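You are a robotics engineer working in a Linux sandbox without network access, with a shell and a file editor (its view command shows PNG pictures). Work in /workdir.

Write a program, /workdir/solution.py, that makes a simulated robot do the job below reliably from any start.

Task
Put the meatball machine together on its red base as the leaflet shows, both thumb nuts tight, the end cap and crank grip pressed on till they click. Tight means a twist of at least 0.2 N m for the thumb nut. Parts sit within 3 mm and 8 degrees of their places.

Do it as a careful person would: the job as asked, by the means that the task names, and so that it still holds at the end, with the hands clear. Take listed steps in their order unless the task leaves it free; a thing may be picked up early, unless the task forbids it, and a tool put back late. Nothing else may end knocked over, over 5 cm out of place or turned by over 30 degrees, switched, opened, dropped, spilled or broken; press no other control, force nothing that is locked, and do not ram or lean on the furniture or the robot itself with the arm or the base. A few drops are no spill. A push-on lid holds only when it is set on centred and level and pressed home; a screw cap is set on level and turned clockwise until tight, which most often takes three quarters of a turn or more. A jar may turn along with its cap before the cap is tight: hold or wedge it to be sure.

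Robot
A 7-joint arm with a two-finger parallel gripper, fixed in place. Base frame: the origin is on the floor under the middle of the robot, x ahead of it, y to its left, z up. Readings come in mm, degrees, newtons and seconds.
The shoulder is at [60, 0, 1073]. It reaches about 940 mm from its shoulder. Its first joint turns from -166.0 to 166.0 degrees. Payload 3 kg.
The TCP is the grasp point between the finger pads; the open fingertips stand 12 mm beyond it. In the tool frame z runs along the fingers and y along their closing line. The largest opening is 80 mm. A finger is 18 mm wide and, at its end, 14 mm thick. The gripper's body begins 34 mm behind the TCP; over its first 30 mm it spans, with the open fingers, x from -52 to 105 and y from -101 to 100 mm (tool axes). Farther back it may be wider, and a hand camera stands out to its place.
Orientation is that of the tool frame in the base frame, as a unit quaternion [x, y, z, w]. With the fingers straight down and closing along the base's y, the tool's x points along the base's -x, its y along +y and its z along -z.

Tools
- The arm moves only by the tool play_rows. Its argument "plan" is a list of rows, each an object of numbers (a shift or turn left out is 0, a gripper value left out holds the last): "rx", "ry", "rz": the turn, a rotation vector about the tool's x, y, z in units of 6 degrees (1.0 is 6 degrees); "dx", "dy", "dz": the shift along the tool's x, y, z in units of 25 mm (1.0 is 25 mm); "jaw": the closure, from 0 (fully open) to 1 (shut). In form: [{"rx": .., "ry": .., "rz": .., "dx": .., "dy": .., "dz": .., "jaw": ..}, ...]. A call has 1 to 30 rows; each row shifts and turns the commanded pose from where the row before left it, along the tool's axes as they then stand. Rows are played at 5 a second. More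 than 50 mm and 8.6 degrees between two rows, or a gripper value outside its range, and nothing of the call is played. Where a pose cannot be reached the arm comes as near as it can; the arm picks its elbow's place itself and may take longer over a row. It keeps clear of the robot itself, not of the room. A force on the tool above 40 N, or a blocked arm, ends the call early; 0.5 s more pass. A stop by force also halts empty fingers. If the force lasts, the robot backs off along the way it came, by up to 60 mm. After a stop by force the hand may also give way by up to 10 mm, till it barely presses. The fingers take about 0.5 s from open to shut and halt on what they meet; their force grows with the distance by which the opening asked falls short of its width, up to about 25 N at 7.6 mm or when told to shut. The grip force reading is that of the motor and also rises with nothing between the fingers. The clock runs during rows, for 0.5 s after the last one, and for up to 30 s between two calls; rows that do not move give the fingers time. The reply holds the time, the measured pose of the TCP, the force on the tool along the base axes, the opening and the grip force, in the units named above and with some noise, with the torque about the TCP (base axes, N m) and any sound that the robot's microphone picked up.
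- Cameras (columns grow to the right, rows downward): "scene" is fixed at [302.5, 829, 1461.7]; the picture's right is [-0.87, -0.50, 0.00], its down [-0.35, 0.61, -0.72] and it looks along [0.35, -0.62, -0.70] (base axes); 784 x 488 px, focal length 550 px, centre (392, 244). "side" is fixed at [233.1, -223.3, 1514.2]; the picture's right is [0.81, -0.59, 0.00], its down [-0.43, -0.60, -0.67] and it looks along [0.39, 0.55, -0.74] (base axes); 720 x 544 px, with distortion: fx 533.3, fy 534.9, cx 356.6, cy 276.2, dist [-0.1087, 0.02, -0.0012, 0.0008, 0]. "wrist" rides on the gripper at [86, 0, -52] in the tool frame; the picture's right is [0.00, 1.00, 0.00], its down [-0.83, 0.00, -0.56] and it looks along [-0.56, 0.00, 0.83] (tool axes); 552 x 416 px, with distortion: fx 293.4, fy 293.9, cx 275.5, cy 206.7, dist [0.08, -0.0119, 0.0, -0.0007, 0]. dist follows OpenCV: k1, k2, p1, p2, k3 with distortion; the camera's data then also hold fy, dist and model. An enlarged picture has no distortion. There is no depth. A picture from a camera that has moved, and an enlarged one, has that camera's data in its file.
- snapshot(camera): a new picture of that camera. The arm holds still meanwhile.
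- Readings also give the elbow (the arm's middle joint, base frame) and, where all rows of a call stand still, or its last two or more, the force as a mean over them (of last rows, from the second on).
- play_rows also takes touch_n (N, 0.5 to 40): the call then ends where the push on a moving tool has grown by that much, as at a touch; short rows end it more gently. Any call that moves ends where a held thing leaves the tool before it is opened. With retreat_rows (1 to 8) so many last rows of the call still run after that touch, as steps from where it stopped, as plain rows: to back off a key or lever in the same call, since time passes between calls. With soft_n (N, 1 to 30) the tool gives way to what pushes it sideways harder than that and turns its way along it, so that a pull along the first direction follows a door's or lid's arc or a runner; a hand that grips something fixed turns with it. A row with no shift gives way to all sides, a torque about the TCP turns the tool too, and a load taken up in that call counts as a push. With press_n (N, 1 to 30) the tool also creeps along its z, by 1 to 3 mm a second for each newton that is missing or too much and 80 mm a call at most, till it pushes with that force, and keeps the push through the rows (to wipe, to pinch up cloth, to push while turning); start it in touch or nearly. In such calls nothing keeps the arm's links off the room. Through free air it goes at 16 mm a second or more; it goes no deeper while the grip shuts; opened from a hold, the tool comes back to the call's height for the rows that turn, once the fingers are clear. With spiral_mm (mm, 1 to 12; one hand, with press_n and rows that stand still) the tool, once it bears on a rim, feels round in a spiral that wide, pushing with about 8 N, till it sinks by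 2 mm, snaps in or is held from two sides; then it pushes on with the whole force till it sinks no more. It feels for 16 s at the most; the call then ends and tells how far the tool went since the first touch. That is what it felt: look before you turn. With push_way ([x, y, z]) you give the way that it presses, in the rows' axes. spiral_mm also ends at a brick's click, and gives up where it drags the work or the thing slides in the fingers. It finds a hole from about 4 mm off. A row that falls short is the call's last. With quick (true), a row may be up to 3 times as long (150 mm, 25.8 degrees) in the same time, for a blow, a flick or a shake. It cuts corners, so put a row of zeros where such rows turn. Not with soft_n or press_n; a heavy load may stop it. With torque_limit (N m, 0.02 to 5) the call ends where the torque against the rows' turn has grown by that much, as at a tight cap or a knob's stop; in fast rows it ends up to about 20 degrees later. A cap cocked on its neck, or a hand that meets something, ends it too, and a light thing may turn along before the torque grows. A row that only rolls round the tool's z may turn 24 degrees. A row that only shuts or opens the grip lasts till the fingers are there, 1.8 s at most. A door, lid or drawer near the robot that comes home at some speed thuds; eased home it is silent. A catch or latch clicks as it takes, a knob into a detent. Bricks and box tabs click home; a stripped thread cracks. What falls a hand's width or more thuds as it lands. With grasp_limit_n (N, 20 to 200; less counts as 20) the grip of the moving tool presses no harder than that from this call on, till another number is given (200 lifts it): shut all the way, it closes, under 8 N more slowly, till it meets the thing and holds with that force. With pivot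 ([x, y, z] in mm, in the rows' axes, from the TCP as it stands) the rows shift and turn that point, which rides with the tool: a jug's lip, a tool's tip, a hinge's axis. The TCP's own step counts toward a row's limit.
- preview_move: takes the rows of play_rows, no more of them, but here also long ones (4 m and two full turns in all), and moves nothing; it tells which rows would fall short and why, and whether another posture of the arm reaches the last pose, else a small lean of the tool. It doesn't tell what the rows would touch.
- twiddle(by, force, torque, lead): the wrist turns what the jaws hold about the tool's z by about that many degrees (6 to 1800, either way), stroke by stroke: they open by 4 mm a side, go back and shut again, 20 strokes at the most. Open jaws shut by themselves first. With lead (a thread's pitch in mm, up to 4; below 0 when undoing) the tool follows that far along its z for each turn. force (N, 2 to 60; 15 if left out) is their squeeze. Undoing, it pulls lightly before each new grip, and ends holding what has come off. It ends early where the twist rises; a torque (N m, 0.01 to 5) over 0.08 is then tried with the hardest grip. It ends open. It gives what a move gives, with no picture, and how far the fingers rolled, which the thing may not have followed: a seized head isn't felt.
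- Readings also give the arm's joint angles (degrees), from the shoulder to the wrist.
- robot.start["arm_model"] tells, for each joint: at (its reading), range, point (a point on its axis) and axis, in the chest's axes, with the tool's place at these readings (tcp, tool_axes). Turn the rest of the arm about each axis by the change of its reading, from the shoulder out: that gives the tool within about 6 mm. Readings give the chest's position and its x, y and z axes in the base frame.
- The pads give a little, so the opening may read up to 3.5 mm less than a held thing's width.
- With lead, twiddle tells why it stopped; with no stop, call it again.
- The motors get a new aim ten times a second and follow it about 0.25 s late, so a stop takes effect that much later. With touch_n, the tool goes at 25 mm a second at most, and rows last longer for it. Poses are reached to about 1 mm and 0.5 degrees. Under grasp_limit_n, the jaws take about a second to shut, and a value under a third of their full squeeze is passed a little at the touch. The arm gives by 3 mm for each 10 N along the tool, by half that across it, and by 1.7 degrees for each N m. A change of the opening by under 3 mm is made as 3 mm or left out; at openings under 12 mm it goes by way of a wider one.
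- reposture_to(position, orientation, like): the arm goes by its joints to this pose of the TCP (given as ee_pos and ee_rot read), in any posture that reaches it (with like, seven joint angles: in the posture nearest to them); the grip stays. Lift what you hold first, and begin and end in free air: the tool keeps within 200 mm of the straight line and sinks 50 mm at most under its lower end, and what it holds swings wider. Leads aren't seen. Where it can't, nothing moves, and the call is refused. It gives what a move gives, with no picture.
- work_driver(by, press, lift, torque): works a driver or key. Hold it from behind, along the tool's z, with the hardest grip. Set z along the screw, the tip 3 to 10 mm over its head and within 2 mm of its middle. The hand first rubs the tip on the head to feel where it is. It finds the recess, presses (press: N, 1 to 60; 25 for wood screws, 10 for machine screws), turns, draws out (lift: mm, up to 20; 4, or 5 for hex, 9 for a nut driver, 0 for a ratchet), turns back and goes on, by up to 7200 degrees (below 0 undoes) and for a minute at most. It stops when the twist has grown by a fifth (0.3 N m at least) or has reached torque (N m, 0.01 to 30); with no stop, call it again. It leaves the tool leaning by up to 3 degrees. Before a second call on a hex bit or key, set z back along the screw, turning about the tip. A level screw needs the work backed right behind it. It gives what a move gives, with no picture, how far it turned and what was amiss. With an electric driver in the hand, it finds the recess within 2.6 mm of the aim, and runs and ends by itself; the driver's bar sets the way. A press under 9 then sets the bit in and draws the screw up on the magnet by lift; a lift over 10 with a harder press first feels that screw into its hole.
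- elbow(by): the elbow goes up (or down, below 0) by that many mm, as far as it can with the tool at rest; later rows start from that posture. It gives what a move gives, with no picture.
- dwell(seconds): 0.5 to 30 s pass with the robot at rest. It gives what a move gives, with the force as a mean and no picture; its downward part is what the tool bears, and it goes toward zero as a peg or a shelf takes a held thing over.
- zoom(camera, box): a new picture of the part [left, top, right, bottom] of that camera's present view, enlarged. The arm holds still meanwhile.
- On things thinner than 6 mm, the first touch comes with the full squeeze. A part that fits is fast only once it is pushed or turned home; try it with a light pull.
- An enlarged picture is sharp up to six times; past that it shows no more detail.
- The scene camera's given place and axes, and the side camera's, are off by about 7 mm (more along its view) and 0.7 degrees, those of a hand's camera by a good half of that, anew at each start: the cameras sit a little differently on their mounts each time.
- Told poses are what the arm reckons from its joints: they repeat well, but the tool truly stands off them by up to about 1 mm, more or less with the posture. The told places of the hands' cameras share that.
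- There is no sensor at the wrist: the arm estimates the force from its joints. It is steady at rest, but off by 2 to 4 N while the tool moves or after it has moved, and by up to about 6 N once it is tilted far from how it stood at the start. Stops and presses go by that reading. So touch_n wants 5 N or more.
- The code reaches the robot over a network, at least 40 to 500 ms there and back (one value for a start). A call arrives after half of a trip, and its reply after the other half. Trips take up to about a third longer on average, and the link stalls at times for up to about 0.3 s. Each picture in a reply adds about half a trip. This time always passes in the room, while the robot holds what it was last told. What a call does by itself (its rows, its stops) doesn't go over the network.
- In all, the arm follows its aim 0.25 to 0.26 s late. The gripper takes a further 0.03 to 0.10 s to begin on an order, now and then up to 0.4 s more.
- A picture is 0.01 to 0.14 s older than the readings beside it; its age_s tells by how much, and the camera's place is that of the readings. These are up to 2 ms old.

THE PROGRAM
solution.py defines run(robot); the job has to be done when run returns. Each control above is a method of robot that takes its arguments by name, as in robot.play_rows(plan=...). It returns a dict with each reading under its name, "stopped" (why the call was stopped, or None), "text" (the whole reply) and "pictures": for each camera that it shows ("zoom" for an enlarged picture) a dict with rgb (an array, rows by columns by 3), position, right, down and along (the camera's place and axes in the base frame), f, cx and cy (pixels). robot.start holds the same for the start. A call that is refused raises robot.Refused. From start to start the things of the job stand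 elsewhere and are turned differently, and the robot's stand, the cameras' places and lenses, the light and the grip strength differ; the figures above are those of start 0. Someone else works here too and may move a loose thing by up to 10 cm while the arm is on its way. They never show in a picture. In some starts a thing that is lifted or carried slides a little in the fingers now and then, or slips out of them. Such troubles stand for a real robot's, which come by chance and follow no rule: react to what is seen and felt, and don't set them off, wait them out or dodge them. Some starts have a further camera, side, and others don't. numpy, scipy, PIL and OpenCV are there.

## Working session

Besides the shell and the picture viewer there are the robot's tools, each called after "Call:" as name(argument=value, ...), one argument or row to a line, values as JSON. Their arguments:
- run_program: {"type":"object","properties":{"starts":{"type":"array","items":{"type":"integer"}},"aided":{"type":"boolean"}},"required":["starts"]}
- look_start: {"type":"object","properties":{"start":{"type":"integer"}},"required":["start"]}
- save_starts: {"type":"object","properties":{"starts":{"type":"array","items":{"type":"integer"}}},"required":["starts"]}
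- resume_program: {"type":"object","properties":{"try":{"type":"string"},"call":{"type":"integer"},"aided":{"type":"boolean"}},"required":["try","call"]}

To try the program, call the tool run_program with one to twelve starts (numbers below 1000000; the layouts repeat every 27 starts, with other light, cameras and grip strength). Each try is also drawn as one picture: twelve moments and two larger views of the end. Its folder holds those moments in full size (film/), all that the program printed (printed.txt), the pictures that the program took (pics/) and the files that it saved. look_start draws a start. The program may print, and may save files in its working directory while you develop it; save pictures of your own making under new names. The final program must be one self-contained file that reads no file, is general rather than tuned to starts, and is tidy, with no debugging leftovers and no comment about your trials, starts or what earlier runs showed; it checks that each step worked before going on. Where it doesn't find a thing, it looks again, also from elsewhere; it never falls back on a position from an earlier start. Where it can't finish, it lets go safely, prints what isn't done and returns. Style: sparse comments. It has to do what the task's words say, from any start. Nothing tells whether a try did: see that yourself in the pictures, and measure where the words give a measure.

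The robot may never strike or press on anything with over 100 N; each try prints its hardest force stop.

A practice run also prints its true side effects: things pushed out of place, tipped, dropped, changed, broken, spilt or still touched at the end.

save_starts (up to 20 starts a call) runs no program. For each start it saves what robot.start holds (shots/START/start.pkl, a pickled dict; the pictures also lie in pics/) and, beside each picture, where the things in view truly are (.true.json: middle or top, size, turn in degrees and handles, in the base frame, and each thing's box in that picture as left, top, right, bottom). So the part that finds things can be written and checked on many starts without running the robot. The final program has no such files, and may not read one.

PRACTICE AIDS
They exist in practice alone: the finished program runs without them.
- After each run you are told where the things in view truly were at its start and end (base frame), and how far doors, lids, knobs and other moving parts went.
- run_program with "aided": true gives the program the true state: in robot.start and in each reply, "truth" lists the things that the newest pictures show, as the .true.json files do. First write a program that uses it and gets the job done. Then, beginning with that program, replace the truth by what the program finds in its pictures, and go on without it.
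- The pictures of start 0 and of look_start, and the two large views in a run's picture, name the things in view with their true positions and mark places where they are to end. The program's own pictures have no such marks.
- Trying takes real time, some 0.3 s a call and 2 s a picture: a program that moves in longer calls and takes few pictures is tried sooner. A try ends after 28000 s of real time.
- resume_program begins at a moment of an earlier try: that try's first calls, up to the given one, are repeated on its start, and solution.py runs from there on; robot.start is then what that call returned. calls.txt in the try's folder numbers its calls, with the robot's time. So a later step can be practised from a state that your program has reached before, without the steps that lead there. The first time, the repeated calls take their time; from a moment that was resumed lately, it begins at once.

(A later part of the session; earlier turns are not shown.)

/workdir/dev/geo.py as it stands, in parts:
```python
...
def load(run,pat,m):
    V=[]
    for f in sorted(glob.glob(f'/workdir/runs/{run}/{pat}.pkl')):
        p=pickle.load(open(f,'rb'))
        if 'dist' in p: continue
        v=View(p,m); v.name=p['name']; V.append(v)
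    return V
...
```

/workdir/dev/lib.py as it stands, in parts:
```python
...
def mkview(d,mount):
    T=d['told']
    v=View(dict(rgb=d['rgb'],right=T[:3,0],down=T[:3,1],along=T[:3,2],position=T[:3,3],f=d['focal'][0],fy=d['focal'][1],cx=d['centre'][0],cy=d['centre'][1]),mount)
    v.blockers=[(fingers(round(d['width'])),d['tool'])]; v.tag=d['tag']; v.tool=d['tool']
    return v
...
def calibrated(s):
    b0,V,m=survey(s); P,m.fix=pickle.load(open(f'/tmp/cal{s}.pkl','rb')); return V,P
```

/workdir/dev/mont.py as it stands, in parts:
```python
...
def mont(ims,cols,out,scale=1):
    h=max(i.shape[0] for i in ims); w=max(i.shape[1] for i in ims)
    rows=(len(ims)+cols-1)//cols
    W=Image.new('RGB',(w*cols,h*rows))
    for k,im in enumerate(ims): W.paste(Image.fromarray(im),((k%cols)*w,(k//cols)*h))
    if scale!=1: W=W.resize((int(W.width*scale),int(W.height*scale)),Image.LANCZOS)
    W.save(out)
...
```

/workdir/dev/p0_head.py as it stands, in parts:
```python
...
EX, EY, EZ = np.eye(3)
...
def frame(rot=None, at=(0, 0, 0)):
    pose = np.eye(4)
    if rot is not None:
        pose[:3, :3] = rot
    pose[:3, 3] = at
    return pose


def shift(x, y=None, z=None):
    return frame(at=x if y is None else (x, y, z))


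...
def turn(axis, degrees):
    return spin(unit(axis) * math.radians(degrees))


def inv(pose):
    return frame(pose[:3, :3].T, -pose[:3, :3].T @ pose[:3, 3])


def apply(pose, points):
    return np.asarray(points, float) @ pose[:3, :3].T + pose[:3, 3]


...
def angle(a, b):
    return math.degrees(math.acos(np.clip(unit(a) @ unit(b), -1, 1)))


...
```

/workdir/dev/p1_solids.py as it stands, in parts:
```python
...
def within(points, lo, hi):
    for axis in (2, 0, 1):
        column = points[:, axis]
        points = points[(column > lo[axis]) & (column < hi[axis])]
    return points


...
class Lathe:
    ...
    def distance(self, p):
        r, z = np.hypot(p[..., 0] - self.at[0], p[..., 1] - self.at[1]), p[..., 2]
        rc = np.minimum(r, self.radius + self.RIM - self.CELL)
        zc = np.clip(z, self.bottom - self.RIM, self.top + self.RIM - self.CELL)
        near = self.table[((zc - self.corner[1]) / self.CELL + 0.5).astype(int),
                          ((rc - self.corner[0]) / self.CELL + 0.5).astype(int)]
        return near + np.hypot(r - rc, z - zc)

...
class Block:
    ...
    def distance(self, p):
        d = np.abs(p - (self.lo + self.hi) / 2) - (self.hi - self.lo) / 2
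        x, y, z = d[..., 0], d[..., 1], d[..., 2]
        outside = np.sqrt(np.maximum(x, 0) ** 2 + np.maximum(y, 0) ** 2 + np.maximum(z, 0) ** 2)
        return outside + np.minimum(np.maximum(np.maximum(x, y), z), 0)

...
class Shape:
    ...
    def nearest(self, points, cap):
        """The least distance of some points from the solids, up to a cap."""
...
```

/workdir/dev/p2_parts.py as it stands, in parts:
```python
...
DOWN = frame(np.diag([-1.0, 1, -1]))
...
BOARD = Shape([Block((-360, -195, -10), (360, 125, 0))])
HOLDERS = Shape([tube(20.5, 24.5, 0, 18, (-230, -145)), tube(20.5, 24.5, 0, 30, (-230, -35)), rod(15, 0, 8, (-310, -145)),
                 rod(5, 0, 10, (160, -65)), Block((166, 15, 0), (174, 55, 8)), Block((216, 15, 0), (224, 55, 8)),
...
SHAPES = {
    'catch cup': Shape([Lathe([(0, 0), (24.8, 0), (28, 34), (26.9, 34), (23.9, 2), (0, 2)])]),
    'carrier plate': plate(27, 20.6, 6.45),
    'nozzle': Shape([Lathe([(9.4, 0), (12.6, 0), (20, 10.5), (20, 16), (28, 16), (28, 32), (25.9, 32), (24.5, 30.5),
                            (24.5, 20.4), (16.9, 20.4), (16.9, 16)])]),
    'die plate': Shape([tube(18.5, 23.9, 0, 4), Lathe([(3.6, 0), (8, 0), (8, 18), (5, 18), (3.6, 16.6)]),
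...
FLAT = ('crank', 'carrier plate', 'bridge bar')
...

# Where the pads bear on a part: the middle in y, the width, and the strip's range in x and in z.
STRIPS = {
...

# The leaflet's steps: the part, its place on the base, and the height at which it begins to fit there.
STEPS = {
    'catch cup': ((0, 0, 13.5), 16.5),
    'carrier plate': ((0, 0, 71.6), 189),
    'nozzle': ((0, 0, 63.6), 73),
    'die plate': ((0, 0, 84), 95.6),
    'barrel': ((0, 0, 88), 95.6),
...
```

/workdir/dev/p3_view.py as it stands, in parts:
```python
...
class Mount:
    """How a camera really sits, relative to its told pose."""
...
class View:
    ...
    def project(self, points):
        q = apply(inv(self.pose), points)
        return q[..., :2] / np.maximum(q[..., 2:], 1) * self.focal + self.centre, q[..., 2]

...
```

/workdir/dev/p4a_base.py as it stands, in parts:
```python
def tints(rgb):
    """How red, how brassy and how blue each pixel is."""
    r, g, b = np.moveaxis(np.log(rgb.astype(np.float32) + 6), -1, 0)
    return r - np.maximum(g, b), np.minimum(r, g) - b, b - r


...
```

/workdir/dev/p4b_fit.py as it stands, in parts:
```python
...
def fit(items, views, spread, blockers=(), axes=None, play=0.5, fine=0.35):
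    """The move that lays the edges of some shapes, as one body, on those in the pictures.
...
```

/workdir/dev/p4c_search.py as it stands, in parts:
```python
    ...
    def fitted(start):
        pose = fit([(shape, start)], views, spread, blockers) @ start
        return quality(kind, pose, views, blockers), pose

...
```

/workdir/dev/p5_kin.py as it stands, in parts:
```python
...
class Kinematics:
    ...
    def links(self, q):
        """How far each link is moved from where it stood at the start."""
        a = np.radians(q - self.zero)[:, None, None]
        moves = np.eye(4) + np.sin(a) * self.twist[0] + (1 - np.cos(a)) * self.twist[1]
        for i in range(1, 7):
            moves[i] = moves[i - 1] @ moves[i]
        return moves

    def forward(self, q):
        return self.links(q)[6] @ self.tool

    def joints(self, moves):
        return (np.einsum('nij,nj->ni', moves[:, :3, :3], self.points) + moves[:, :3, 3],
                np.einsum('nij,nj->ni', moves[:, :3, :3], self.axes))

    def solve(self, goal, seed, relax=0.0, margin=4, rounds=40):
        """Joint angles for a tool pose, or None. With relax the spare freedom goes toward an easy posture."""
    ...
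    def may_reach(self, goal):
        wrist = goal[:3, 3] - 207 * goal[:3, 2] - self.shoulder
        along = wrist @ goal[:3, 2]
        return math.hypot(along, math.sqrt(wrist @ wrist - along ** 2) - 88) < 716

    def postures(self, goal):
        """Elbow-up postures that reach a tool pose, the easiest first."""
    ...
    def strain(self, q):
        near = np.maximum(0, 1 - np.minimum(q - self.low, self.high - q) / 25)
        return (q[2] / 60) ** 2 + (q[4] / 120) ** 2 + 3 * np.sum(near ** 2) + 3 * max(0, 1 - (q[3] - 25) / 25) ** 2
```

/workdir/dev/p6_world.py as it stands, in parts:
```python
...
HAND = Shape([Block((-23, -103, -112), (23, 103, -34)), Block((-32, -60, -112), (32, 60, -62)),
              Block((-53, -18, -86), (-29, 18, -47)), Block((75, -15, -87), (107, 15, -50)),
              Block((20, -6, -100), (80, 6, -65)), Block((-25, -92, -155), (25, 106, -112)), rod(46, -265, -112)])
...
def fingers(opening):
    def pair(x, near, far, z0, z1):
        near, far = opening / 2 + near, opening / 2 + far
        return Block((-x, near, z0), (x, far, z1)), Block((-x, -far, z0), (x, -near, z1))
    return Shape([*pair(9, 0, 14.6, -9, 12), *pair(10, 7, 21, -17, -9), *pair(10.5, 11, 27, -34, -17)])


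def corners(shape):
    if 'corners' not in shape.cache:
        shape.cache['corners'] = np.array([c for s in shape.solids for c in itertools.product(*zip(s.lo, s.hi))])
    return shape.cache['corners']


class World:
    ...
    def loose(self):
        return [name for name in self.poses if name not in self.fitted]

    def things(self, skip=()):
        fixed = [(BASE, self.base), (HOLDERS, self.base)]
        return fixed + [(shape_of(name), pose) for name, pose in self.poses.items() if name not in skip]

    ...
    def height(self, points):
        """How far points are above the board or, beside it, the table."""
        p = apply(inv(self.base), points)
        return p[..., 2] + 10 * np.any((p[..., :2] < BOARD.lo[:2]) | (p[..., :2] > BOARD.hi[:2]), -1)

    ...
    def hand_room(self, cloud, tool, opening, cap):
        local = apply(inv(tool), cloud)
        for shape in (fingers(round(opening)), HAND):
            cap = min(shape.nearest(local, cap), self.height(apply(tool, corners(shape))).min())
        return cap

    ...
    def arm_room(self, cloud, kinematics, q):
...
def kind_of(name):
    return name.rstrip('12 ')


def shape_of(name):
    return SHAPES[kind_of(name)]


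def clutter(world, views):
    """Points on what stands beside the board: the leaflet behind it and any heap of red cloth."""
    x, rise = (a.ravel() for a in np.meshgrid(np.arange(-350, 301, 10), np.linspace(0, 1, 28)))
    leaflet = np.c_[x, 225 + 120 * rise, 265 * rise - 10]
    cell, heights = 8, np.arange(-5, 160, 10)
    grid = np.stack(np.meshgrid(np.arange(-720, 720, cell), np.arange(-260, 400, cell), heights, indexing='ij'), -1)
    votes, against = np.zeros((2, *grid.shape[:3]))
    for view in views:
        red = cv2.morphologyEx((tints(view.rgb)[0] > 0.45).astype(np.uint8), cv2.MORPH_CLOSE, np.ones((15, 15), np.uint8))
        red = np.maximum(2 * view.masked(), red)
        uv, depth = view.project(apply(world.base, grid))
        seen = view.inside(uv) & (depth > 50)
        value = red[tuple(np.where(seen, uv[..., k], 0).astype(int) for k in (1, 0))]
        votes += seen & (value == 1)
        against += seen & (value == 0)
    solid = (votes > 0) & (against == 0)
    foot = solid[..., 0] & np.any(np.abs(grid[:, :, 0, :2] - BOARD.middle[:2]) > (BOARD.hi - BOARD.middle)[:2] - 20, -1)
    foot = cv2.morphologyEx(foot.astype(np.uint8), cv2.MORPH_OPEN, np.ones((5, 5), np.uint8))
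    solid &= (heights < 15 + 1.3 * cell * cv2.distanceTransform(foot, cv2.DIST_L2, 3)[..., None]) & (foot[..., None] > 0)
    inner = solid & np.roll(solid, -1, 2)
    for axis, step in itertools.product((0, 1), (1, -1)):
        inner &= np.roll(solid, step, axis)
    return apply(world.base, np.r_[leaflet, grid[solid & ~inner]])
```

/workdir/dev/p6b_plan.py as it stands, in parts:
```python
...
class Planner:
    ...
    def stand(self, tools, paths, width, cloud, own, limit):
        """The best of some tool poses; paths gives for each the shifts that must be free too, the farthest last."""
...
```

View /tmp/a.png

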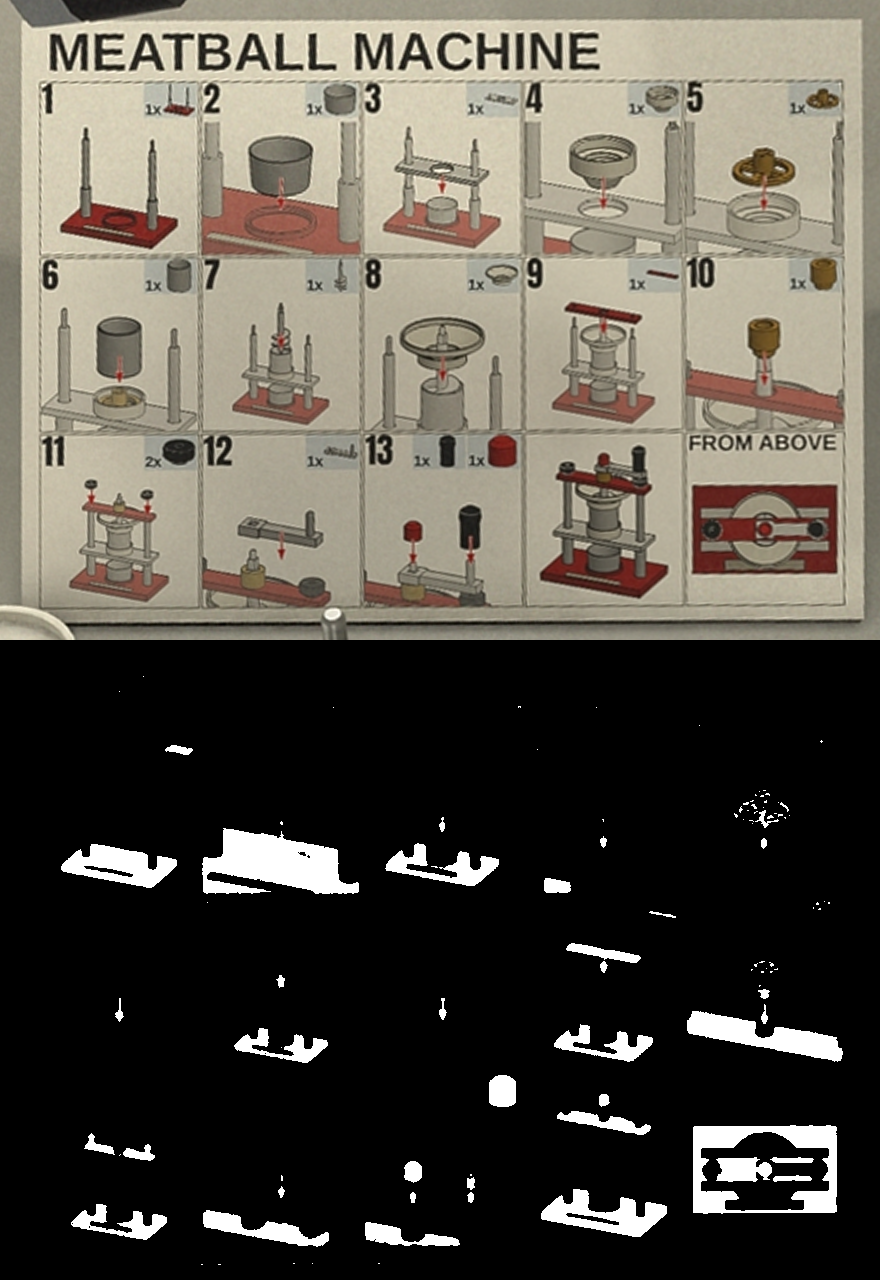

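```bash
cd /workdir/dev; python3 - <<'E'
import re
s=open('p2_parts.py').read()
a=s.index("# Where the pads bear"); b=s.index("# The leaflet's steps")
s=s[:a].rstrip()+'''
LYING = {'catch cup': 85, 'nozzle': 67, 'barrel': 90, 'feed spindle': 101, 'bearing bush': 90, 'thumb nut': 90,
         'end cap': 90, 'crank grip': 87}

# Where the pads can bear on a part: its width there, and the strip's range in x and z, in a frame whose y crosses it.
Strip = collections.namedtuple('Strip', 'width x z cost at tilts', defaults=(0, np.eye(4), range(-170, 181, 10)))


def endwise(length, radius):
    return Strip(length, (0, 0), (-radius, radius), 4, shift(0, 0, length / 2) @ turn(EX, 90), (0,))


STRIPS = {
    'catch cup': [Strip(55.5, (0, 0), (18, 34)), Strip(4, (0, 0), (20, 34), 3, shift(0, 26.3, 0)), endwise(34, 24)],
    'carrier plate': [Strip(8.5, (0, 0), (0, 8), 0, shift(0, 22.75, 0), range(-40, 41, 10)),
                      Strip(54, (-60, 60), (0, 8), 0, tilts=range(-40, 41, 10))],
    'nozzle': [Strip(56, (0, 0), (16, 32)), Strip(5.4, (0, 0), (21, 32), 3, shift(0, 25.3, 0))],
    'die plate': [Strip(16, (0, 0), (5, 18)), Strip(47.8, (0, 0), (0, 4))],
    'barrel': [Strip(47.8, (0, 0), (10, 51)), Strip(5.6, (0, 0), (36, 51), 3, shift(0, 21.1, 0)), endwise(52, 23)],
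    'feed spindle': [Strip(12, (0, 0), (56, 99)), Strip(6, (0, 0), (111, 119), 3), Strip(39.2, (0, 0), (20, 42), 5)],
    'hopper': [Strip(4, (0, 0), (24.5, 31), 0, shift(0, 45, 0))],
    'bridge bar': [Strip(28, (-60, 60), (0, 8), tilts=range(-40, 41, 10))],
    'bearing bush': [Strip(24, (0, 0), (7, 24)), endwise(24, 8)],
    'thumb nut': [Strip(24.6, (0, 0), (4, 14)), endwise(14, 8)],
    'crank': [*(Strip(width, x, z, 0, turn(EZ, yaw))
                for yaw, sign in ((0, 1), (180, -1))
                for width, x, z in ((15, sorted((20 * sign, 50 * sign)), (1, 9.5)), (22, (-7, 8), (0, 10)))),
              *(Strip(7.8, (0, 0), (16, 33), 4, shift(65, 0, 0) @ turn(EZ, yaw), range(-40, 41, 20)) for yaw in range(0, 360, 30))],
    'end cap': [Strip(18, (0, 0), (0, 13)), endwise(16, 6)],
    'crank grip': [Strip(20, (0, 0), (2, 26)), Strip(22.4, (0, 0), (29, 39)), endwise(42, 6)],
}
BALANCE = {'feed spindle': (0, 0, 48), 'crank': (28, 0, 6)}

'''+s[b:]
s=s.replace('''HOLDERS = Shape(''','''LEAFLET = Shape([Block((-210, 0, -3), (210, 300, 0))])
RED_DRAWINGS = np.array([(-161, 197), (-83, 198), (2, 197), (82, 153), (-79, 107), (82, 108), (162, 112), (31, 85), (82, 69),
                         (162, 48), (82, 23), (-160, 18), (-89, 15), (-18, 12)])
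HOLDERS = Shape(''')
open('p2_parts.py','w').write(s)

s=open('p6_world.py').read()
a=s.index("def clutter(")
old=s[a:]
new='''def leaflet_points(base, views):
    """Points on the card that leans behind the board, found by its red drawings; if it isn't, on where it may stand."""
    places = np.array(list(itertools.product(range(-320, 321, 5), range(130, 340, 5), [-6])))
    spots = np.c_[np.r_[RED_DRAWINGS, RED_DRAWINGS + (-40, 35)], np.zeros(2 * len(RED_DRAWINGS))]
    reds = [cv2.GaussianBlur((tints(v.rgb)[0] > 0.3).astype(np.float32), (0, 0), v.focal[0] / 70) for v in views]
    best = (0.15, None)
    for yaw in range(-30, 31, 2):
        rot = turn(EZ, yaw) @ turn(EX, 60)
        points = apply(base, places[:, None] + apply(rot, spots))
        seen = np.mean([cv2.remap(red, v.project(points)[0].astype(np.float32), None, cv2.INTER_LINEAR)
                        for red, v in zip(reds, views)], 0)
        score = seen @ np.repeat((1, -1), len(RED_DRAWINGS)) / len(RED_DRAWINGS)
        if score.max() > best[0]:
            best = score.max(), base @ shift(places[score.argmax()]) @ rot
    pose, half = base @ shift(0, 170, -6) @ turn(EX, 60), 380
    if best[1] is not None:
        axes = frame(base[:3, :3], best[1][:3, 3])
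        pose, half = fit([(LEAFLET, best[1])], views, (0.2, 0.2, 1.5, 4, 4, 0.5), axes=axes, fine=0.8) @ best[1], 211
    return apply(pose, list(itertools.product(np.linspace(-half, half, 100), np.r_[-4:60:4, 60:305:8], [0])))


def cloth_points(base, views):
    """Points on any heap of red cloth beside the board."""
'''+old[old.index("    cell, heights = 8"):].replace("apply(world.base, np.r_[leaflet, grid[solid & ~inner]])","apply(base, grid[solid & ~inner])").replace("world.base","base")
open('p6_world.py','w').write(s[:a]+new)
E
cat > t.py <<'E'
from lib import *
ims=[]
for s in (0,1,4,8):
    V,P=calibrated(s); b=P[0]
    L=[mkview(d,V[0].mount) for d in pickle.load(open(f'/workdir/runs/008_start{s}/leaf.pkl','rb'))['views']]
    for W in (L[:1],L[1:],L,[V[0],V[2],V[4],V[5]]):
        t0=time.time(); p=apply(inv(b),leaflet_points(b,W)); print(s,p[[1,-46,46]].ravel().round(1),'%.1f'%(time.time()-t0))
for s in range(14):
    V,P=calibrated(s); b=P[0]
    p=apply(inv(b),leaflet_points(b,[V[0],V[2],V[4],V[5]])); print(s,p[[1,-46,46]].ravel().round(1))
E
python3 t.py
```

```text
0 [-288.3  159.9   -8.2  130.3  212.9   -3.6 -309.9  308.3  251.6] 0.3
0 [-299.5  167.9   -8.1  120.3  211.2   -4.1 -317.1  314.4  253.1] 0.4
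0 [-287.3  158.2   -6.9  131.1  212.8   -3.8 -308.6  306.8  252.8] 0.6
0 [-288.1  159.9   -5.1  130.   217.4   -4.7 -308.8  308.1  254.9] 0.9
1 [-131.8  170.6   -6.5  289.6  192.8   -6.5 -139.7  320.4  253.3] 0.3
1 [-139.1  173.7   -8.4  282.9  179.2   -3.6 -144.   321.9  252.4] 0.4
1 [-140.1  170.4   -6.9  281.8  178.4   -3.  -145.4  322.7  251.5] 0.5
1 [-136.3  157.5   -5.9  284.8  185.6   -6.2 -146.   305.7  254.7] 0.9
4 [-194.   158.4   -5.4  224.5  212.6   -5.3 -213.3  306.7  254.7] 0.3
4 [-197.8  170.7   -8.3  222.7  205.1   -3.  -213.3  320.3  251.3] 0.3
4 [-185.8  160.6   -5.9  233.4  209.1   -4.4 -203.8  307.7  254.9] 0.5
4 [-194.8  159.1   -5.9  224.4  208.1   -6.  -212.3  309.   253.4] 0.9
8 [-258.1  200.9   -6.4  163.9  207.8   -6.2 -260.6  350.7  253.5] 0.3
8 [-263.4  202.    -6.4  158.6  206.2   -5.7 -265.4  354.6  251.8] 0.3
8 [-263.1  197.2   -7.3  158.9  194.7   -4.1 -264.2  345.3  253.6] 0.6
8 [-261.5  190.    -6.5  160.5  195.4   -5.3 -264.1  339.6  253.5] 1.0
0 [-288.1  159.9   -5.1  130.   217.4   -4.7 -308.8  308.1  254.9]
1 [-136.3  157.5   -5.9  284.8  185.6   -6.2 -146.   305.7  254.7]
2 [-324.4  218.8   -4.5   91.4  146.3   -5.1 -298.3  366.3  255.4]
3 [-221.7  176.4   -6.9  199.8  155.9   -6.5 -214.6  326.4  252.8]
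4 [-194.8  159.1   -5.9  224.4  208.1   -6.  -212.3  309.   253.4]
5 [-220.3  230.5   -6.1  197.7  173.    -6.2 -199.8  379.2  253.7]
6 [-154.3  184.4   -5.   267.7  184.6   -5.1 -154.3  334.3  254.9]
7 [-380.   170.    -6.   380.   170.    -6.  -380.   320.   253.8]
8 [-261.5  190.    -6.5  160.5  195.4   -5.3 -264.1  339.6  253.5]
9 [-158.8  183.2   -6.5  263.1  192.5   -6.1 -162.4  333.4  253.1]
10 [-284.3  206.1   -6.7  136.8  179.5   -4.7 -276.1  355.6  253.3]
11 [-294.   190.2   -6.5  128.   188.1   -6.6 -293.2  340.2  253.3]
12 [-128.7  166.1   -6.1  292.4  193.8   -5.9 -138.7  315.4  253.9]
13 [-236.6  216.8   -5.2  181.9  162.    -4.8 -217.4  365.3  254.7]
```

```bash
cd /workdir/dev; python3 - <<'E'
s=open('p6_world.py').read()
a=s.index("def leaflet_points("); b=s.index("def cloth_points(")
new='''def leaflet_points(base, views):
    """Points on the card that leans behind the board, found by its red drawings; if it isn't, on where it may stand."""
    spots = np.c_[np.r_[RED_DRAWINGS, RED_DRAWINGS + (-40, 35)], np.zeros(2 * len(RED_DRAWINGS))]
    reds = [cv2.GaussianBlur((tints(v.rgb)[0] > 0.3).astype(np.float32), (0, 0), v.focal[0] / 70) for v in views]
    lean, pose = turn(EX, 60), base @ shift(0, 220, -6)
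    for scale in (1, 0.1):
        places = scale * np.array(list(itertools.product(range(-300, 301, 6), range(-100, 121, 5), [0])))
        found = []
        for yaw in scale * np.arange(-30, 31, 2):
            points = apply(pose, places[:, None] + apply(turn(EZ, yaw) @ lean, spots))
            seen = np.mean([cv2.remap(red, v.project(points)[0].astype(np.float32), None, cv2.INTER_LINEAR)
                            for red, v in zip(reds, views)], 0)
            score = seen @ np.repeat((1, -1), len(RED_DRAWINGS)) / len(RED_DRAWINGS)
            found.append((score.max(), pose @ shift(places[score.argmax()]) @ turn(EZ, yaw)))
        score, pose = max(found, key=lambda f: f[0])
    pose, half = (pose, 211) if score > 0.12 else (base @ shift(0, 170, -6), 380)
    return apply(pose @ lean, list(itertools.product(np.linspace(-half, half, 100), np.r_[-4:60:4, 60:305:8], [0])))


'''
open('p6_world.py','w').write(s[:a]+new+s[b:])
s=open('p2_parts.py').read()
s=s.replace("LEAFLET = Shape([Block((-210, 0, -3), (210, 300, 0))])\n","")
open('p2_parts.py','w').write(s)
E
python3 t.py
```

```text
0 [-282.9  161.6   -6.   135.6  215.9   -6.  -302.2  310.3  253.8] 0.5
0 [-287.1  161.8   -6.   131.6  214.7   -6.  -305.9  310.6  253.8] 0.5
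0 [-283.4  161.    -6.   135.1  215.4   -6.  -302.7  309.8  253.8] 0.9
0 [-284.4  159.6   -6.   133.5  218.4   -6.  -305.3  308.2  253.8] 1.5
1 [-129.8  161.3   -6.   291.7  181.9   -6.  -137.1  311.1  253.8] 0.5
1 [-131.   162.    -6.   290.5  181.1   -6.  -137.8  311.8  253.8] 0.5
1 [-131.   162.    -6.   290.5  181.1   -6.  -137.8  311.8  253.8] 0.9
1 [-130.7  160.6   -6.   290.6  185.6   -6.  -139.6  310.4  253.8] 1.4
4 [-189.1  160.    -6.   229.8  211.5   -6.  -207.4  308.9  253.8] 0.5
4 [-189.   159.5   -6.   229.8  211.    -6.  -207.3  308.4  253.8] 0.5
4 [-189.1  160.    -6.   229.8  211.5   -6.  -207.4  308.9  253.8] 0.8
4 [-194.   161.    -6.   224.8  212.5   -6.  -212.3  309.9  253.8] 1.5
8 [-255.4  192.5   -6.   166.6  195.5   -6.  -256.4  342.5  253.8] 0.5
8 [-257.2  192.3   -6.   164.8  196.7   -6.  -258.8  342.3  253.8] 0.5
8 [-256.   191.8   -6.   166.   196.2   -6.  -257.6  341.8  253.8] 0.9
8 [-256.6  191.3   -6.   165.4  195.7   -6.  -258.2  341.3  253.8] 1.5
0 [-284.4  159.6   -6.   133.5  218.4   -6.  -305.3  308.2  253.8]
1 [-130.7  160.6   -6.   290.6  185.6   -6.  -139.6  310.4  253.8]
2 [-325.   223.5   -6.    89.5  144.5   -6.  -296.9  370.9  253.8]
3 [-217.3  176.6   -6.   204.3  157.4   -6.  -210.5  326.4  253.8]
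4 [-194.   161.    -6.   224.8  212.5   -6.  -212.3  309.9  253.8]
5 [-221.   229.1   -6.   197.1  171.9   -6.  -200.6  377.7  253.8]
6 [-146.8  184.7   -6.   275.2  183.3   -6.  -146.3  334.7  253.8]
7 [-190.   221.9   -6.   230.2  183.7   -6.  -176.4  371.3  253.8]
8 [-256.6  191.3   -6.   165.4  195.7   -6.  -258.2  341.3  253.8]
9 [-161.1  183.7   -6.   260.7  195.5   -6.  -165.3  333.6  253.8]
10 [-276.7  206.3   -6.   144.7  182.7   -6.  -268.3  356.   253.8]
11 [-289.   192.2   -6.   133.   190.8   -6.  -288.5  342.2  253.8]
12 [-132.5  165.3   -6.   288.7  191.8   -6.  -141.9  315.   253.8]
13 [-234.4  217.5   -6.   183.7  160.2   -6.  -214.   366.1  253.8]
```

```bash
cd /workdir/dev; sed -i 's/(pose, 211) if score > 0.12/(pose, 214) if score > 0.08/' p6_world.py; cat > p6b_plan.py <<'E'
# ---------------------------------------------------------------- choosing a grip

Grip = collections.namedtuple('Grip', 'cost pose width')
Stand = collections.namedtuple('Stand', 'cost tool opening posture')
Plan = collections.namedtuple('Plan', 'cost name grip pick place final')
APPROACH = 85


@functools.cache
def grips(kind):
    """Poses of the tool in a part's frame that hold it, the soundest first."""
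    shape, found = SHAPES[kind], []
    for width, (x0, x1), (z0, z1), cost, at, tilts in STRIPS[kind]:
        strip = np.array(list(itertools.product(np.arange(x0, x1 + 1, 2), [0], np.arange(z0, z1 + 0.1, 0.5))))
        heights = np.arange(z1 + 5.5, z0 + 1, -max(1.5, (z1 - z0) / (3 if cost else 5)))
        for tilt, x, z in itertools.product(tilts, np.linspace(x0, x1, 1 + (x1 - x0) // 15), heights):
            for spot in [(0, 0, 2)] + [(0, 0, 7), (4, 0, 7), (-4, 0, 7)] * (abs(tilt) > 20):
                pose = shift(x, 0, z) @ DOWN @ turn(EY, tilt) @ shift(-np.array(spot))
                p = apply(inv(pose), strip)
                touch = strip[(np.abs(p[:, 0]) < 8.5) & (p[:, 2] > -8) & (p[:, 2] < 12.01), 2]
                length = np.ptp(touch) if len(touch) else 0
                if length < min(4.5, z1 - z0):
                    continue
                pose = at @ pose
                skin = apply(inv(pose), shape.skin())
                if HAND.nearest(skin, 4) < 3 or fingers(math.ceil(width + 1.5)).nearest(skin, 1) < -0.4:
                    continue
                lever = np.linalg.norm(np.cross(apply(pose, spot) - BALANCE.get(kind, shape.middle), pose[:3, 1]))
                found.append(Grip(cost + min(abs(tilt), 90) / 40 + 8 / length + lever / 40 + 0.1 * (spot[2] > 2), pose, width))
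    return sorted(found, key=lambda grip: grip.cost)


def likenesses(kind):
    """The turns about its axis after which a part can be held, and put in its place, just the same."""
    count = {'crank': 1, 'carrier plate': 2, 'bridge bar': 2}.get(kind, 24)
    return np.array([turn(EZ, 360 * i / count) for i in range(count)])


class Site:
    """A place where a part is to be taken up or set down, with the hand's best stand there for each grip."""

    def __init__(self, world, kinematics, name, pose, lift, taking, skip=()):
        self.world, self.kinematics, self.name, self.pose, self.taking = world, kinematics, name, pose, taking
        cloud = world.cloud((name, *skip))
        self.cloud = cloud[(np.linalg.norm(cloud - pose[:3, 3], axis=1) < 330) & (world.height(cloud) > 2)]
        self.own = apply(pose, shape_of(name).skin())
        self.lift = np.outer(np.linspace(0, 1, 2 + int(np.linalg.norm(lift) / 14))[1:], lift)
        self.known = {}

    def stand(self, grip, turns):
        key = id(grip), turns.tobytes()
        if key not in self.known:
            self.known[key] = self.reach(self.openings(self.pose @ turns @ grip.pose, grip.width))
        return self.known[key]

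    def path(self, tool):
        """The shifts of the hand that must be free, the farthest last."""
        return np.r_[self.lift, np.outer((12, 25, 45, APPROACH), -tool[:3, 2])] if self.taking else self.lift

    def openings(self, tools, width):
        """The tool poses that leave room for the hand, each with its cost and the opening."""
        outline = np.r_[corners(HAND), corners(fingers(round(width)))]
        tools = tools[tools[:, 2, 2] < -0.15]
        heights = self.world.height(outline @ tools[:, :3, :3].transpose(0, 2, 1) + tools[:, None, :3, 3])
        for tool in filter(self.kinematics.may_reach, tools[heights.min(1, initial=9) > 1.2]):
            points, shifts = apply(inv(tool), self.cloud), np.r_[[(0, 0, 0)], self.path(tool)] @ tool[:3, :3]

            def swept(shape, cap, points=points, shifts=shifts):
                near = within(points, shape.lo - cap + shifts.min(0), shape.hi + cap + shifts.max(0))
                cap = shape.nearest(near, cap)
                return cap if cap < 1.2 else shape.nearest((near - shifts[1:, None]).reshape(-1, 3), cap)

            body = swept(HAND, 9) - 1
            for spare, loss in ((14, 0), (8, 0.5), (5, 2)) * int(body > 1.2):
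                opening = min(80, max(13, round(width + spare)))
                room = min(swept(fingers(opening), body), self.world.height(apply(tool, corners(fingers(opening)))).min())
                if room > 1.2 and swept(fingers(opening), 1, apply(inv(tool), self.own), np.outer((0, 6, 12, 20, 30), -EZ)) > 0.5:
                    yield (8 - room) ** 2 / 20 + loss + (angle(tool[:3, 2], -EZ) / 60) ** 2, tool, opening
                    if room > 4:
                        break

    def reach(self, options):
        best = None
        for cost, tool, opening in sorted(options, key=lambda option: option[0]):
            if best and cost >= best.cost - 0.2:
                break
            for q in self.kinematics.postures(tool):
                far = self.kinematics.solve(shift(self.path(tool)[-1]) @ tool, q)
                if far is not None and np.abs(far - q).max() < 50 and self.world.arm_room(self.cloud, self.kinematics, q) > 8:
                    total = cost + max(self.kinematics.strain(q), self.kinematics.strain(far))
                    if not best or total < best.cost:
                        best = Stand(total, tool, opening, far)
        return best


class Planner:
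    def __init__(self, world, kinematics):
        self.world, self.kinematics = world, kinematics

    def way_out(self, name, skip=()):
        """The direction in which a part can be lifted clear, or None if another lies on it."""
        skin = apply(self.world.poses[name], shape_of(name).skin())

        def free(way, things):
            counts = np.array([[np.count_nonzero(shape.distance(apply(inv(pose), skin + way * d)) < 0)
                                for d in (0, 3, 6, 10, 14, 19, 25, 32, 40, 50)] for shape, pose in things] + [[0] * 10])
            return np.all(counts <= counts[:, :1] + 3)

        others = self.world.things((name, *skip))
        if free(EZ, others[2:]):
            return EZ
        ways = ((turn(EZ, azimuth) @ turn(EY, slope))[:3, 2] for slope in (20, 40) for azimuth in range(0, 360, 45))
        return next((way for way in ways if free(way, others)), None)

    def source(self, name, skip=()):
        way = self.way_out(name, skip)
        return None if way is None else Site(self.world, self.kinematics, name, self.world.poses[name], 50 * way, True, skip)

    def target(self, name, pose, rise):
        return Site(self.world, self.kinematics, name, pose, rise * EZ, False)

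    def plan(self, source, target, final=False, square=False):
        """A grip with which a part can be taken from one site to another; with square it keeps its turn, up to right angles."""
        kind, best = kind_of(source.name), None
        turns = likenesses(kind)
        for grip in grips(kind):
            if best and grip.cost > best.grip.cost + 0.55 * (best.cost - best.grip.cost) - 0.1:
                break
            if max((site.pose @ turns @ grip.pose)[:, 2, 2].min() for site in (source, target)) > -0.15:
                continue
            for some in [turns[i::6] for i in range(6)] if square else [turns]:
                pick = source.stand(grip, some)
                place = pick and target.stand(grip, some)
                if place and (not best or grip.cost + pick.cost + place.cost < best.cost):
                    best = Plan(grip.cost + pick.cost + place.cost, source.name, grip, (source, pick), (target, place), final)
        return best

    def can_take(self, source):
        kind = kind_of(source.name) if source else None
        return bool(source) and any(source.stand(grip, likenesses(kind)) for grip in grips(kind))

    def free_spots(self, name, avoid):
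        """Places on the board with much room around them and within easy reach, the best first."""
        spots = apply(self.world.base, list(itertools.product(range(-310, 311, 20), range(-150, 81, 20), [0])))
        cloud = self.world.cloud((name,))[::7]
        cloud = np.r_[cloud[self.world.height(cloud) > 3], np.reshape(avoid, (-1, 3))]
        room = np.array([np.min(np.linalg.norm((cloud - spot)[:, :2], axis=1) - 0.3 * self.world.height(cloud)) for spot in spots])
        cost = np.abs(np.linalg.norm((spots - self.kinematics.shoulder)[:, :2], axis=1) - 560) / 150 - np.minimum(room, 80) / 25
        chosen = []
        for spot in spots[np.argsort(cost)]:
            if len(chosen) < 4 and all(np.linalg.norm(spot - other) > 70 for other in chosen):
                chosen.append(spot)
        return chosen

    def resting_poses(self, name, avoid=()):
        """Poses in which a part can be laid aside; lying, its top points toward the robot if it may."""
        kind, shape, cloud = kind_of(name), shape_of(name), self.world.cloud((name,))
        tilts = [0] * (kind != 'feed spindle') + [LYING[kind]] * (kind in LYING)
        tilts.sort(key=lambda tilt: abs(tilt - angle(self.world.poses[name][:3, 2], EZ)) > 70)
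        spots = self.free_spots(name, avoid)
        for tilt in tilts:
            yaws = (0, 45, -45, 90, -90, 135, -135, 180) if tilt or kind in FLAT else (0,)
            for (_, yaw), (_, spot) in sorted(itertools.product(enumerate(yaws), enumerate(spots)), key=lambda p: p[0][0] + 3 * p[1][0]):
                x, y, _ = self.kinematics.shoulder - spot
                pose = turn(EZ, math.degrees(math.atan2(y, x)) + yaw) @ turn(EY, tilt) @ shift(-shape.middle)
                pose = shift(spot - apply(pose, shape.skin())[:, 2].min() * EZ) @ pose
                if shape.nearest(apply(inv(pose), cloud), 10) > 8:
                    yield pose

    def lay_aside(self, source, onward=None, avoid=()):
        """A plan to put a part down on a free spot: if possible one from which it can be taken to the site onward."""
        name, spare = source.name, None
        for pose in itertools.islice(self.resting_poses(name, avoid), 14):
            if onward and spare and not self.plan(Site(self.world, self.kinematics, name, pose, 50 * EZ, True), onward):
                continue
            plan = self.plan(source, self.target(name, pose, 60))
            if plan and (not onward or spare or self.plan(Site(self.world, self.kinematics, name, pose, 50 * EZ, True), onward)):
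                return plan
            spare = spare or plan
        return spare

    def next_move(self, name, goal, rise):
        """The plan that takes a part to its goal or, failing that, one that makes way for such a plan."""
        source, target = self.source(name), self.target(name, goal, rise)
        if source:
            plan = kind_of(name) == 'die plate' and self.plan(source, target, True, True) or self.plan(source, target, True)
            plan = plan or self.can_take(source) and self.lay_aside(source, target)
            if plan:
                return plan
        skin = apply(self.world.poses[name], shape_of(name).skin())
        apart = {other: shape_of(other).nearest(apply(inv(self.world.poses[other]), skin), 130)
                 for other in self.world.loose() if other != name}
        near = sorted((other for other in apart if apart[other] < 130), key=apart.get)[:4]
        for some in [(other,) for other in near] + [tuple(near)] * (len(near) > 1):
            if self.can_take(self.source(name, some)):
                for other in some:
                    source = self.source(other)
                    plan = self.can_take(source) and self.lay_aside(source, avoid=skin[::20])
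                    if plan:
                        return plan
        return None
E
cat > t_plan.py <<'E'
from lib import *
for s in map(int,sys.argv[1:]):
    V,P=calibrated(s); b=P[0]; w=World(b); w.poses=pickle.load(open(f'/tmp/found{s}.pkl','rb')); w.clutter=np.r_[cloth_points(b,V[:6]),leaflet_points(b,V[:6])]
    if 'feed spindle' not in w.poses: w.poses['feed spindle']=b@shift(-230,-35,0)
    K=Kinematics(pickle.load(open(f'/workdir/shots/{s}/start.pkl','rb'))); pl=Planner(w,K); o=f'{s}:'
    for n,(at,entry) in STEPS.items():
        t0=time.time(); goal=b@shift(at); top=max(apply(inv(b),w.cloud(w.loose())[:-len(w.clutter)])[:,2].max(),0)+12
        for k in range(4):
            p=pl.next_move(n,goal,top-at[2])
            if not p: o+=f' [{n} NONE]'; w.poses[n]=goal; break
            g=p.grip.pose; o+=f' {"" if p.final else "ASIDE-"}{p.name.split()[-1][:4]} {p.cost:.1f}/t{angle(g[:3,2],-EZ):.0f}'+('*' if p.pick[0].lift[-1,2]<49.9 else '')+(f'w{p.grip.width}' if p.grip.cost>4 else '')
            w.poses[p.name]=p.place[1].tool@inv(p.pick[1].tool)@w.poses[p.name]
            if p.final: break
        if time.time()-t0>6: o+='(%.0fs)'%(time.time()-t0)
        w.fitted.append(n)
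    print(o,flush=True)
E
export OMP_NUM_THREADS=1 OPENBLAS_NUM_THREADS=1; (timeout 570 python3 t_plan.py 0 2 4 6 8 10 12 > /tmp/o1 2>&1 & timeout 570 python3 t_plan.py 1 3 5 7 9 11 13 > /tmp/o2 2>&1; wait); cat /tmp/o1 /tmp/o2
```

```text
0: cup 0.7/t0 plat 2.2/t0 nozz 1.6/t0 plat 10.2/t50 barr 0.5/t0 ASIDE-spin 11.8/t140w39.2 spin 5.6/t50(11s) hopp 4.6/t40 bar 2.2/t10 bush 1.0/t0 1 3.1/t20 2 1.7/t0 cran 5.4/t30 cap 7.5/t70 grip 4.5/t50(14s)
2: cup 0.7/t0 plat 2.5/t0 nozz 1.6/t0 ASIDE-spin 3.5/t110 plat 4.1/t0(6s) barr 0.5/t0 spin 6.2/t80 hopp 4.5/t40 bar 2.2/t10 bush 1.2/t0 1 1.7/t0 2 1.6/t0 cran 5.7/t20w7.8 cap 1.8/t0 grip 4.7/t50
4: [catch cup NONE] plat 2.2/t0 nozz 1.6/t0 plat 4.1/t0* barr 0.6/t0 spin 5.8/t50 hopp 4.5/t40 bar 2.2/t10 bush 1.0/t0 1 1.6/t0 2 1.7/t0 cran 3.6/t10 cap 1.9/t0 grip 5.4/t70(13s)
6: cup 0.7/t0 plat 2.4/t0 nozz 1.6/t0 plat 4.4/t0 barr 0.5/t0 ASIDE-spin 4.9/t110 spin 6.3/t80(13s) hopp 4.5/t40 bar 2.2/t10 bush 1.7/t10 1 1.5/t0 2 1.6/t0 cran 5.8/t20w7.8 cap 2.1/t0 grip 4.7/t60(14s)
8: cup 0.7/t0 plat 2.4/t0 nozz 2.8/t0 plat 4.0/t0 barr 0.8/t0 spin 5.9/t70 hopp 4.5/t40 bar 2.2/t10 bush 1.5/t10 1 1.8/t0 2 1.9/t0 cran 2.6/t0 cap 2.0/t0 [crank grip NONE]
10: cup 0.7/t0 plat 2.2/t0 nozz 1.6/t0 plat 4.0/t0(7s) barr 1.7/t10 ASIDE-spin 3.4/t110 spin 6.1/t80(10s) hopp 4.6/t40 bar 2.2/t10 bush 1.1/t0 1 1.7/t0 2 2.6/t10 cran 4.1/t0 cap 1.9/t0 grip 4.7/t40(13s)
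12: cup 0.7/t0 plat 2.2/t0 nozz 1.6/t0 plat 4.1/t0(7s) barr 0.5/t0 ASIDE-spin 12.0/t120w39.2 spin 6.7/t80(15s) hopp 4.6/t40 bar 2.2/t10 bush 1.6/t10 1 1.6/t0 2 1.6/t0 cran 6.0/t20w7.8 cap 2.0/t0 grip 5.5/t70(14s)
1: cup 0.9/t0 plat 2.2/t0 nozz 3.0/t10 plat 4.2/t0 barr 0.5/t0 [feed spindle NONE] hopp 4.5/t40 bar 2.1/t10 bush 1.1/t0 1 1.7/t0 2 1.6/t0 cran 3.8/t0 cap 1.8/t0 grip 5.5/t60(13s)
3: cup 0.7/t0 plat 2.2/t0 nozz 2.0/t0 plat 3.5/t0(7s) barr 0.6/t0 ASIDE-spin 7.6/t120 spin 6.2/t80(12s) hopp 4.5/t40 bar 2.2/t10 bush 1.7/t10 1 1.9/t0 2 1.8/t0 [crank NONE] cap 2.1/t0 grip 5.2/t60(14s)
5: cup 0.9/t0 plat 2.2/t0 nozz 1.6/t0 plat 6.0/t0 barr 0.5/t0 spin 7.3/t80 hopp 4.5/t40 bar 2.2/t10 bush 1.0/t0 1 1.9/t0 2 1.9/t0 cran 6.2/t0w7.8 cap 2.6/t0 grip 4.6/t40(13s)
7: cup 0.7/t0 plat 2.2/t0 nozz 1.6/t0 plat 4.0/t0 barr 0.5/t0 ASIDE-spin 8.4/t130 spin 5.9/t80(11s) hopp 4.6/t40 bar 2.2/t10 bush 1.0/t0 1 1.5/t0 2 1.6/t0 [crank NONE] cap 1.9/t0 grip 4.4/t40(10s)
9: cup 1.1/t0 plat 2.2/t0 nozz 1.6/t0 plat 4.1/t0 barr 0.5/t0 spin 1.4/t0 hopp 4.5/t40 bar 2.2/t10 bush 1.9/t20 1 1.8/t0 2 1.7/t0 cran 4.5/t0 cap 2.8/t0 ASIDE-grip 8.2/t130 grip 4.5/t70(43s)
11: cup 0.7/t0 plat 2.4/t0 nozz 1.6/t0 plat 4.2/t0 barr 1.0/t10 ASIDE-spin 3.4/t100 spin 5.8/t50(13s) hopp 4.5/t40 bar 2.2/t10 bush 1.9/t20 1 2.2/t10 2 1.9/t0 [crank NONE] cap 1.9/t0 grip 4.7/t50(13s)
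13: cup 0.7/t0 ASIDE-spin 5.1/t70 plat 2.2/t0 nozz 1.6/t0 plat 4.0/t0 barr 0.5/t0 spin 7.0/t70 hopp 4.5/t40 bar 2.3/t10 bush 5.4/t30 1 1.9/t0 2 1.7/t0 cran 5.0/t0w7.8 cap 2.1/t0 grip 7.0/t60
```

```bash
cd /workdir/dev; cat > t.py <<'E'
from lib import *
def setup(s,n):
    V,P=calibrated(s); b=P[0]; w=World(b); w.poses=pickle.load(open(f'/tmp/found{s}.pkl','rb')); w.clutter=np.r_[cloth_points(b,V[:6]),leaflet_points(b,V[:6])]
    K=Kinematics(pickle.load(open(f'/workdir/shots/{s}/start.pkl','rb'))); pl=Planner(w,K)
    for m,(at,e) in STEPS.items():
        if m==n: break
        w.poses[m]=b@shift(at); w.fitted.append(m)
    return w,K,pl,b
for s,n in ((8,'crank grip'),(4,'catch cup'),(1,'feed spindle')):
    w,K,pl,b=setup(s,n); src=pl.source(n); print(s,n,len(grips(n)),src is not None)
    R=[]
    for g in grips(n):
        for tool in w.poses[n]@likenesses(n)@g.pose:
            if tool[2,2]>-.15: continue
            op=min(80,max(13,round(g.width+6)))
            room=w.hand_room(src.cloud,tool,op,10)
            if room>-12: R.append((room,K.may_reach(tool),g,tool))
    print(len(R),sum(r[0]>1 for r in R),sum(r[0]>1 and r[1] for r in R))
    k=0
    for room,ok,g,tool in sorted(R,key=lambda r:-r[0]):
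        if not ok: continue
        Q=K.postures(tool)
        if not Q: continue
        T=inv(b)@tool
        print('  room %.1f w%.0f'%(room,g.width),T[:3,3],'z',T[:3,2],'x',T[:3,0],Q[0].round(),'arm %.0f'%w.arm_room(src.cloud,K,Q[0]),len(list(src.openings(tool[None],g.width)))); k+=1
        if k>5: break
E
time python3 t.py
```

```text
8 crank grip 1457 True
241 5 5
  room 9.3 w42 [117.02 170.    14.02] z [-0.06  0.01 -1.  ] x [-0.23 -0.97  0.01] [43. 61.  1. 69.  3. 50.  9.] arm -24 1
  room 7.5 w42 [116.2  166.6   13.58] z [ 0.    0.26 -0.97] x [-0.24 -0.94 -0.25] [44. 55.  0. 86.  0. 24. 13.] arm -38 1
  room 5.8 w42 [116.79 170.03  10.03] z [-0.06  0.01 -1.  ] x [-0.23 -0.97  0.01] [43. 62.  1. 68.  3. 50.  9.] arm -28 1
  room 3.6 w42 [116.21 167.64   9.72] z [ 0.    0.26 -0.97] x [-0.24 -0.94 -0.25] [44. 55.  0. 86.  0. 24. 13.] arm -40 3
  room 1.8 w42 [116.56 170.06   6.04] z [-0.06  0.01 -1.  ] x [-0.23 -0.97  0.01] [43. 62.  1. 68.  3. 49.  9.] arm -32 3
  room -0.2 w42 [116.23 168.68   5.86] z [ 0.    0.26 -0.97] x [-0.24 -0.94 -0.25] [44. 56.  0. 85.  0. 24. 13.] arm -41 0
4 catch cup 718 True
3380 1074 73
  room 10.0 w4 [-92.35  85.21  26.15] z [-0.12  0.14 -0.98] x [ 0.69 -0.7  -0.19] [ 24.  76.   1.  42.   3.  52. -22.] arm -16 1
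  room 10.0 w4 [-51.35  90.21  26.11] z [ 0.09  0.17 -0.98] x [0.5  0.85 0.19] [  25.   75.   -2.   43.   -7.   56. -121.] arm -7 1
  room 10.0 w4 [-48.58  96.49  26.2 ] z [ 0.04  0.18 -0.98] x [0.26 0.95 0.19] [  24.   74.   -2.   44.   -6.   53. -138.] arm -14 1
  room 10.0 w4 [-47.53 103.28  26.31] z [-0.    0.19 -0.98] x [0.01 0.98 0.19] [  23.   75.   -1.   43.   -4.   52. -155.] arm -23 1
  room 10.0 w4 [-92.34  85.14  30.82] z [-0.12  0.14 -0.98] x [ 0.69 -0.7  -0.19] [ 24.  75.   1.  43.   3.  52. -22.] arm -14 1
  room 10.0 w4 [-51.33  90.13  30.77] z [ 0.09  0.17 -0.98] x [0.5  0.85 0.19] [  25.   74.   -2.   44.   -7.   56. -121.] arm -4 1
1 feed spindle 985 True
1440 426 0
  room -9.7 w39 [-140.28  142.26   16.58] z [-0.22  0.48 -0.85] x [ 0.84 -0.34 -0.42] [ 72.  78.  -1.  48.  -1.  22. -35.] arm -44 0
  room -9.7 w39 [-140.28  142.26   16.58] z [-0.22  0.48 -0.85] x [-0.84  0.34  0.42] [  64.   80.   14.   47.  -26.   23. -204.] arm -44 0
  room -10.1 w39 [-146.47  146.18   16.12] z [-0.22  0.48 -0.85] x [ 0.84 -0.34 -0.42] [ 72.  82.  -1.  41.  -1.  25. -35.] arm -48 0
  room -10.1 w39 [-146.47  146.18   16.12] z [-0.22  0.48 -0.85] x [-0.84  0.34  0.42] [  65.   83.   17.   40.  -28.   27. -205.] arm -47 0
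  room -10.5 w39 [-136.83  142.56   16.69] z [-0.59  0.43 -0.69] x [-0.61  0.32  0.72] [ 65.  78.  15.  50.  42.  17. 100.] arm -52 0
  room -11.1 w39 [-135.19  141.72   14.6 ] z [-0.47  0.37 -0.8 ] x [ 0.71 -0.39 -0.59] [ 66.  79.  11.  48.  21.  23. -57.] arm -55 0
real	0m42.599s
user	0m41.846s
sys	0m1.013s
```

```bash
cd /workdir/dev; cat > t.py <<'E'
from lib import *
ims=[]
def balls(K,q):
    points, axes = K.joints(K.links(q)); tool=K.forward(q)
    elbow,wrist,side=points[3],points[5],axes[5]
    along=axes[4]*np.sign(axes[4]@(wrist-elbow))
    B=[(wrist-along*a+side*b,r) for a,b,r in ((0,0,56),(0,75,54),(65,85,40),(125,70,42),(175,30,56),(230,0,60),(300,0,62))]+[(elbow+side*0,75)]
    B+=[(apply(tool,(0,0,-z)),48) for z in (207,245)]
    return B
for s,cam in ((0,'scene'),(0,'side'),(5,'scene'),(8,'scene'),(11,'scene'),(7,'scene'),(2,'scene'),(9,'scene')):
    st=pickle.load(open(f'/workdir/shots/{s}/start.pkl','rb')); K=Kinematics(st); q=np.array(st['joint angles'])
    if s==0: print(K.points,K.axes)
    v=View(st['pictures'][cam],Mount()); im=v.rgb.copy()
    for c,r in balls(K,q):
        uv,d=v.project(c); cv2.circle(im,tuple(uv.round().astype(int).tolist()),int(r*v.focal[0]/d[()]),(255,0,0),1)
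    ims.append(im[:330])
mont(ims,2,'/tmp/a.png',.9)
E
python3 t.py
```

```text
[[  60.      0.02 1072.9 ]
 [  60.      0.02 1072.9 ]
 [  19.02  -52.09 1381.9 ]
 [  68.4    11.73 1399.2 ]
 [ 290.58  298.02 1247.7 ]
 [ 290.58  298.02 1247.7 ]
 [ 344.55  367.54 1140.7 ]] [[ 0.    0.    1.  ]
 [-0.79  0.62  0.  ]
 [-0.13 -0.16  0.98]
 [-0.79  0.61 -0.  ]
 [ 0.5   0.65 -0.57]
 [-0.79  0.61 -0.  ]
 [ 0.   -0.   -1.  ]]
[[  60.      0.02 1072.9 ]
 [  60.      0.02 1072.9 ]
 [  19.02  -52.09 1381.9 ]
 [  68.4    11.73 1399.2 ]
 [ 290.58  298.02 1247.7 ]
 [ 290.58  298.02 1247.7 ]
 [ 344.55  367.54 1140.7 ]] [[ 0.    0.    1.  ]
 [-0.79  0.62  0.  ]
 [-0.13 -0.16  0.98]
 [-0.79  0.61 -0.  ]
 [ 0.5   0.65 -0.57]
 [-0.79  0.61 -0.  ]
 [ 0.   -0.   -1.  ]]
```

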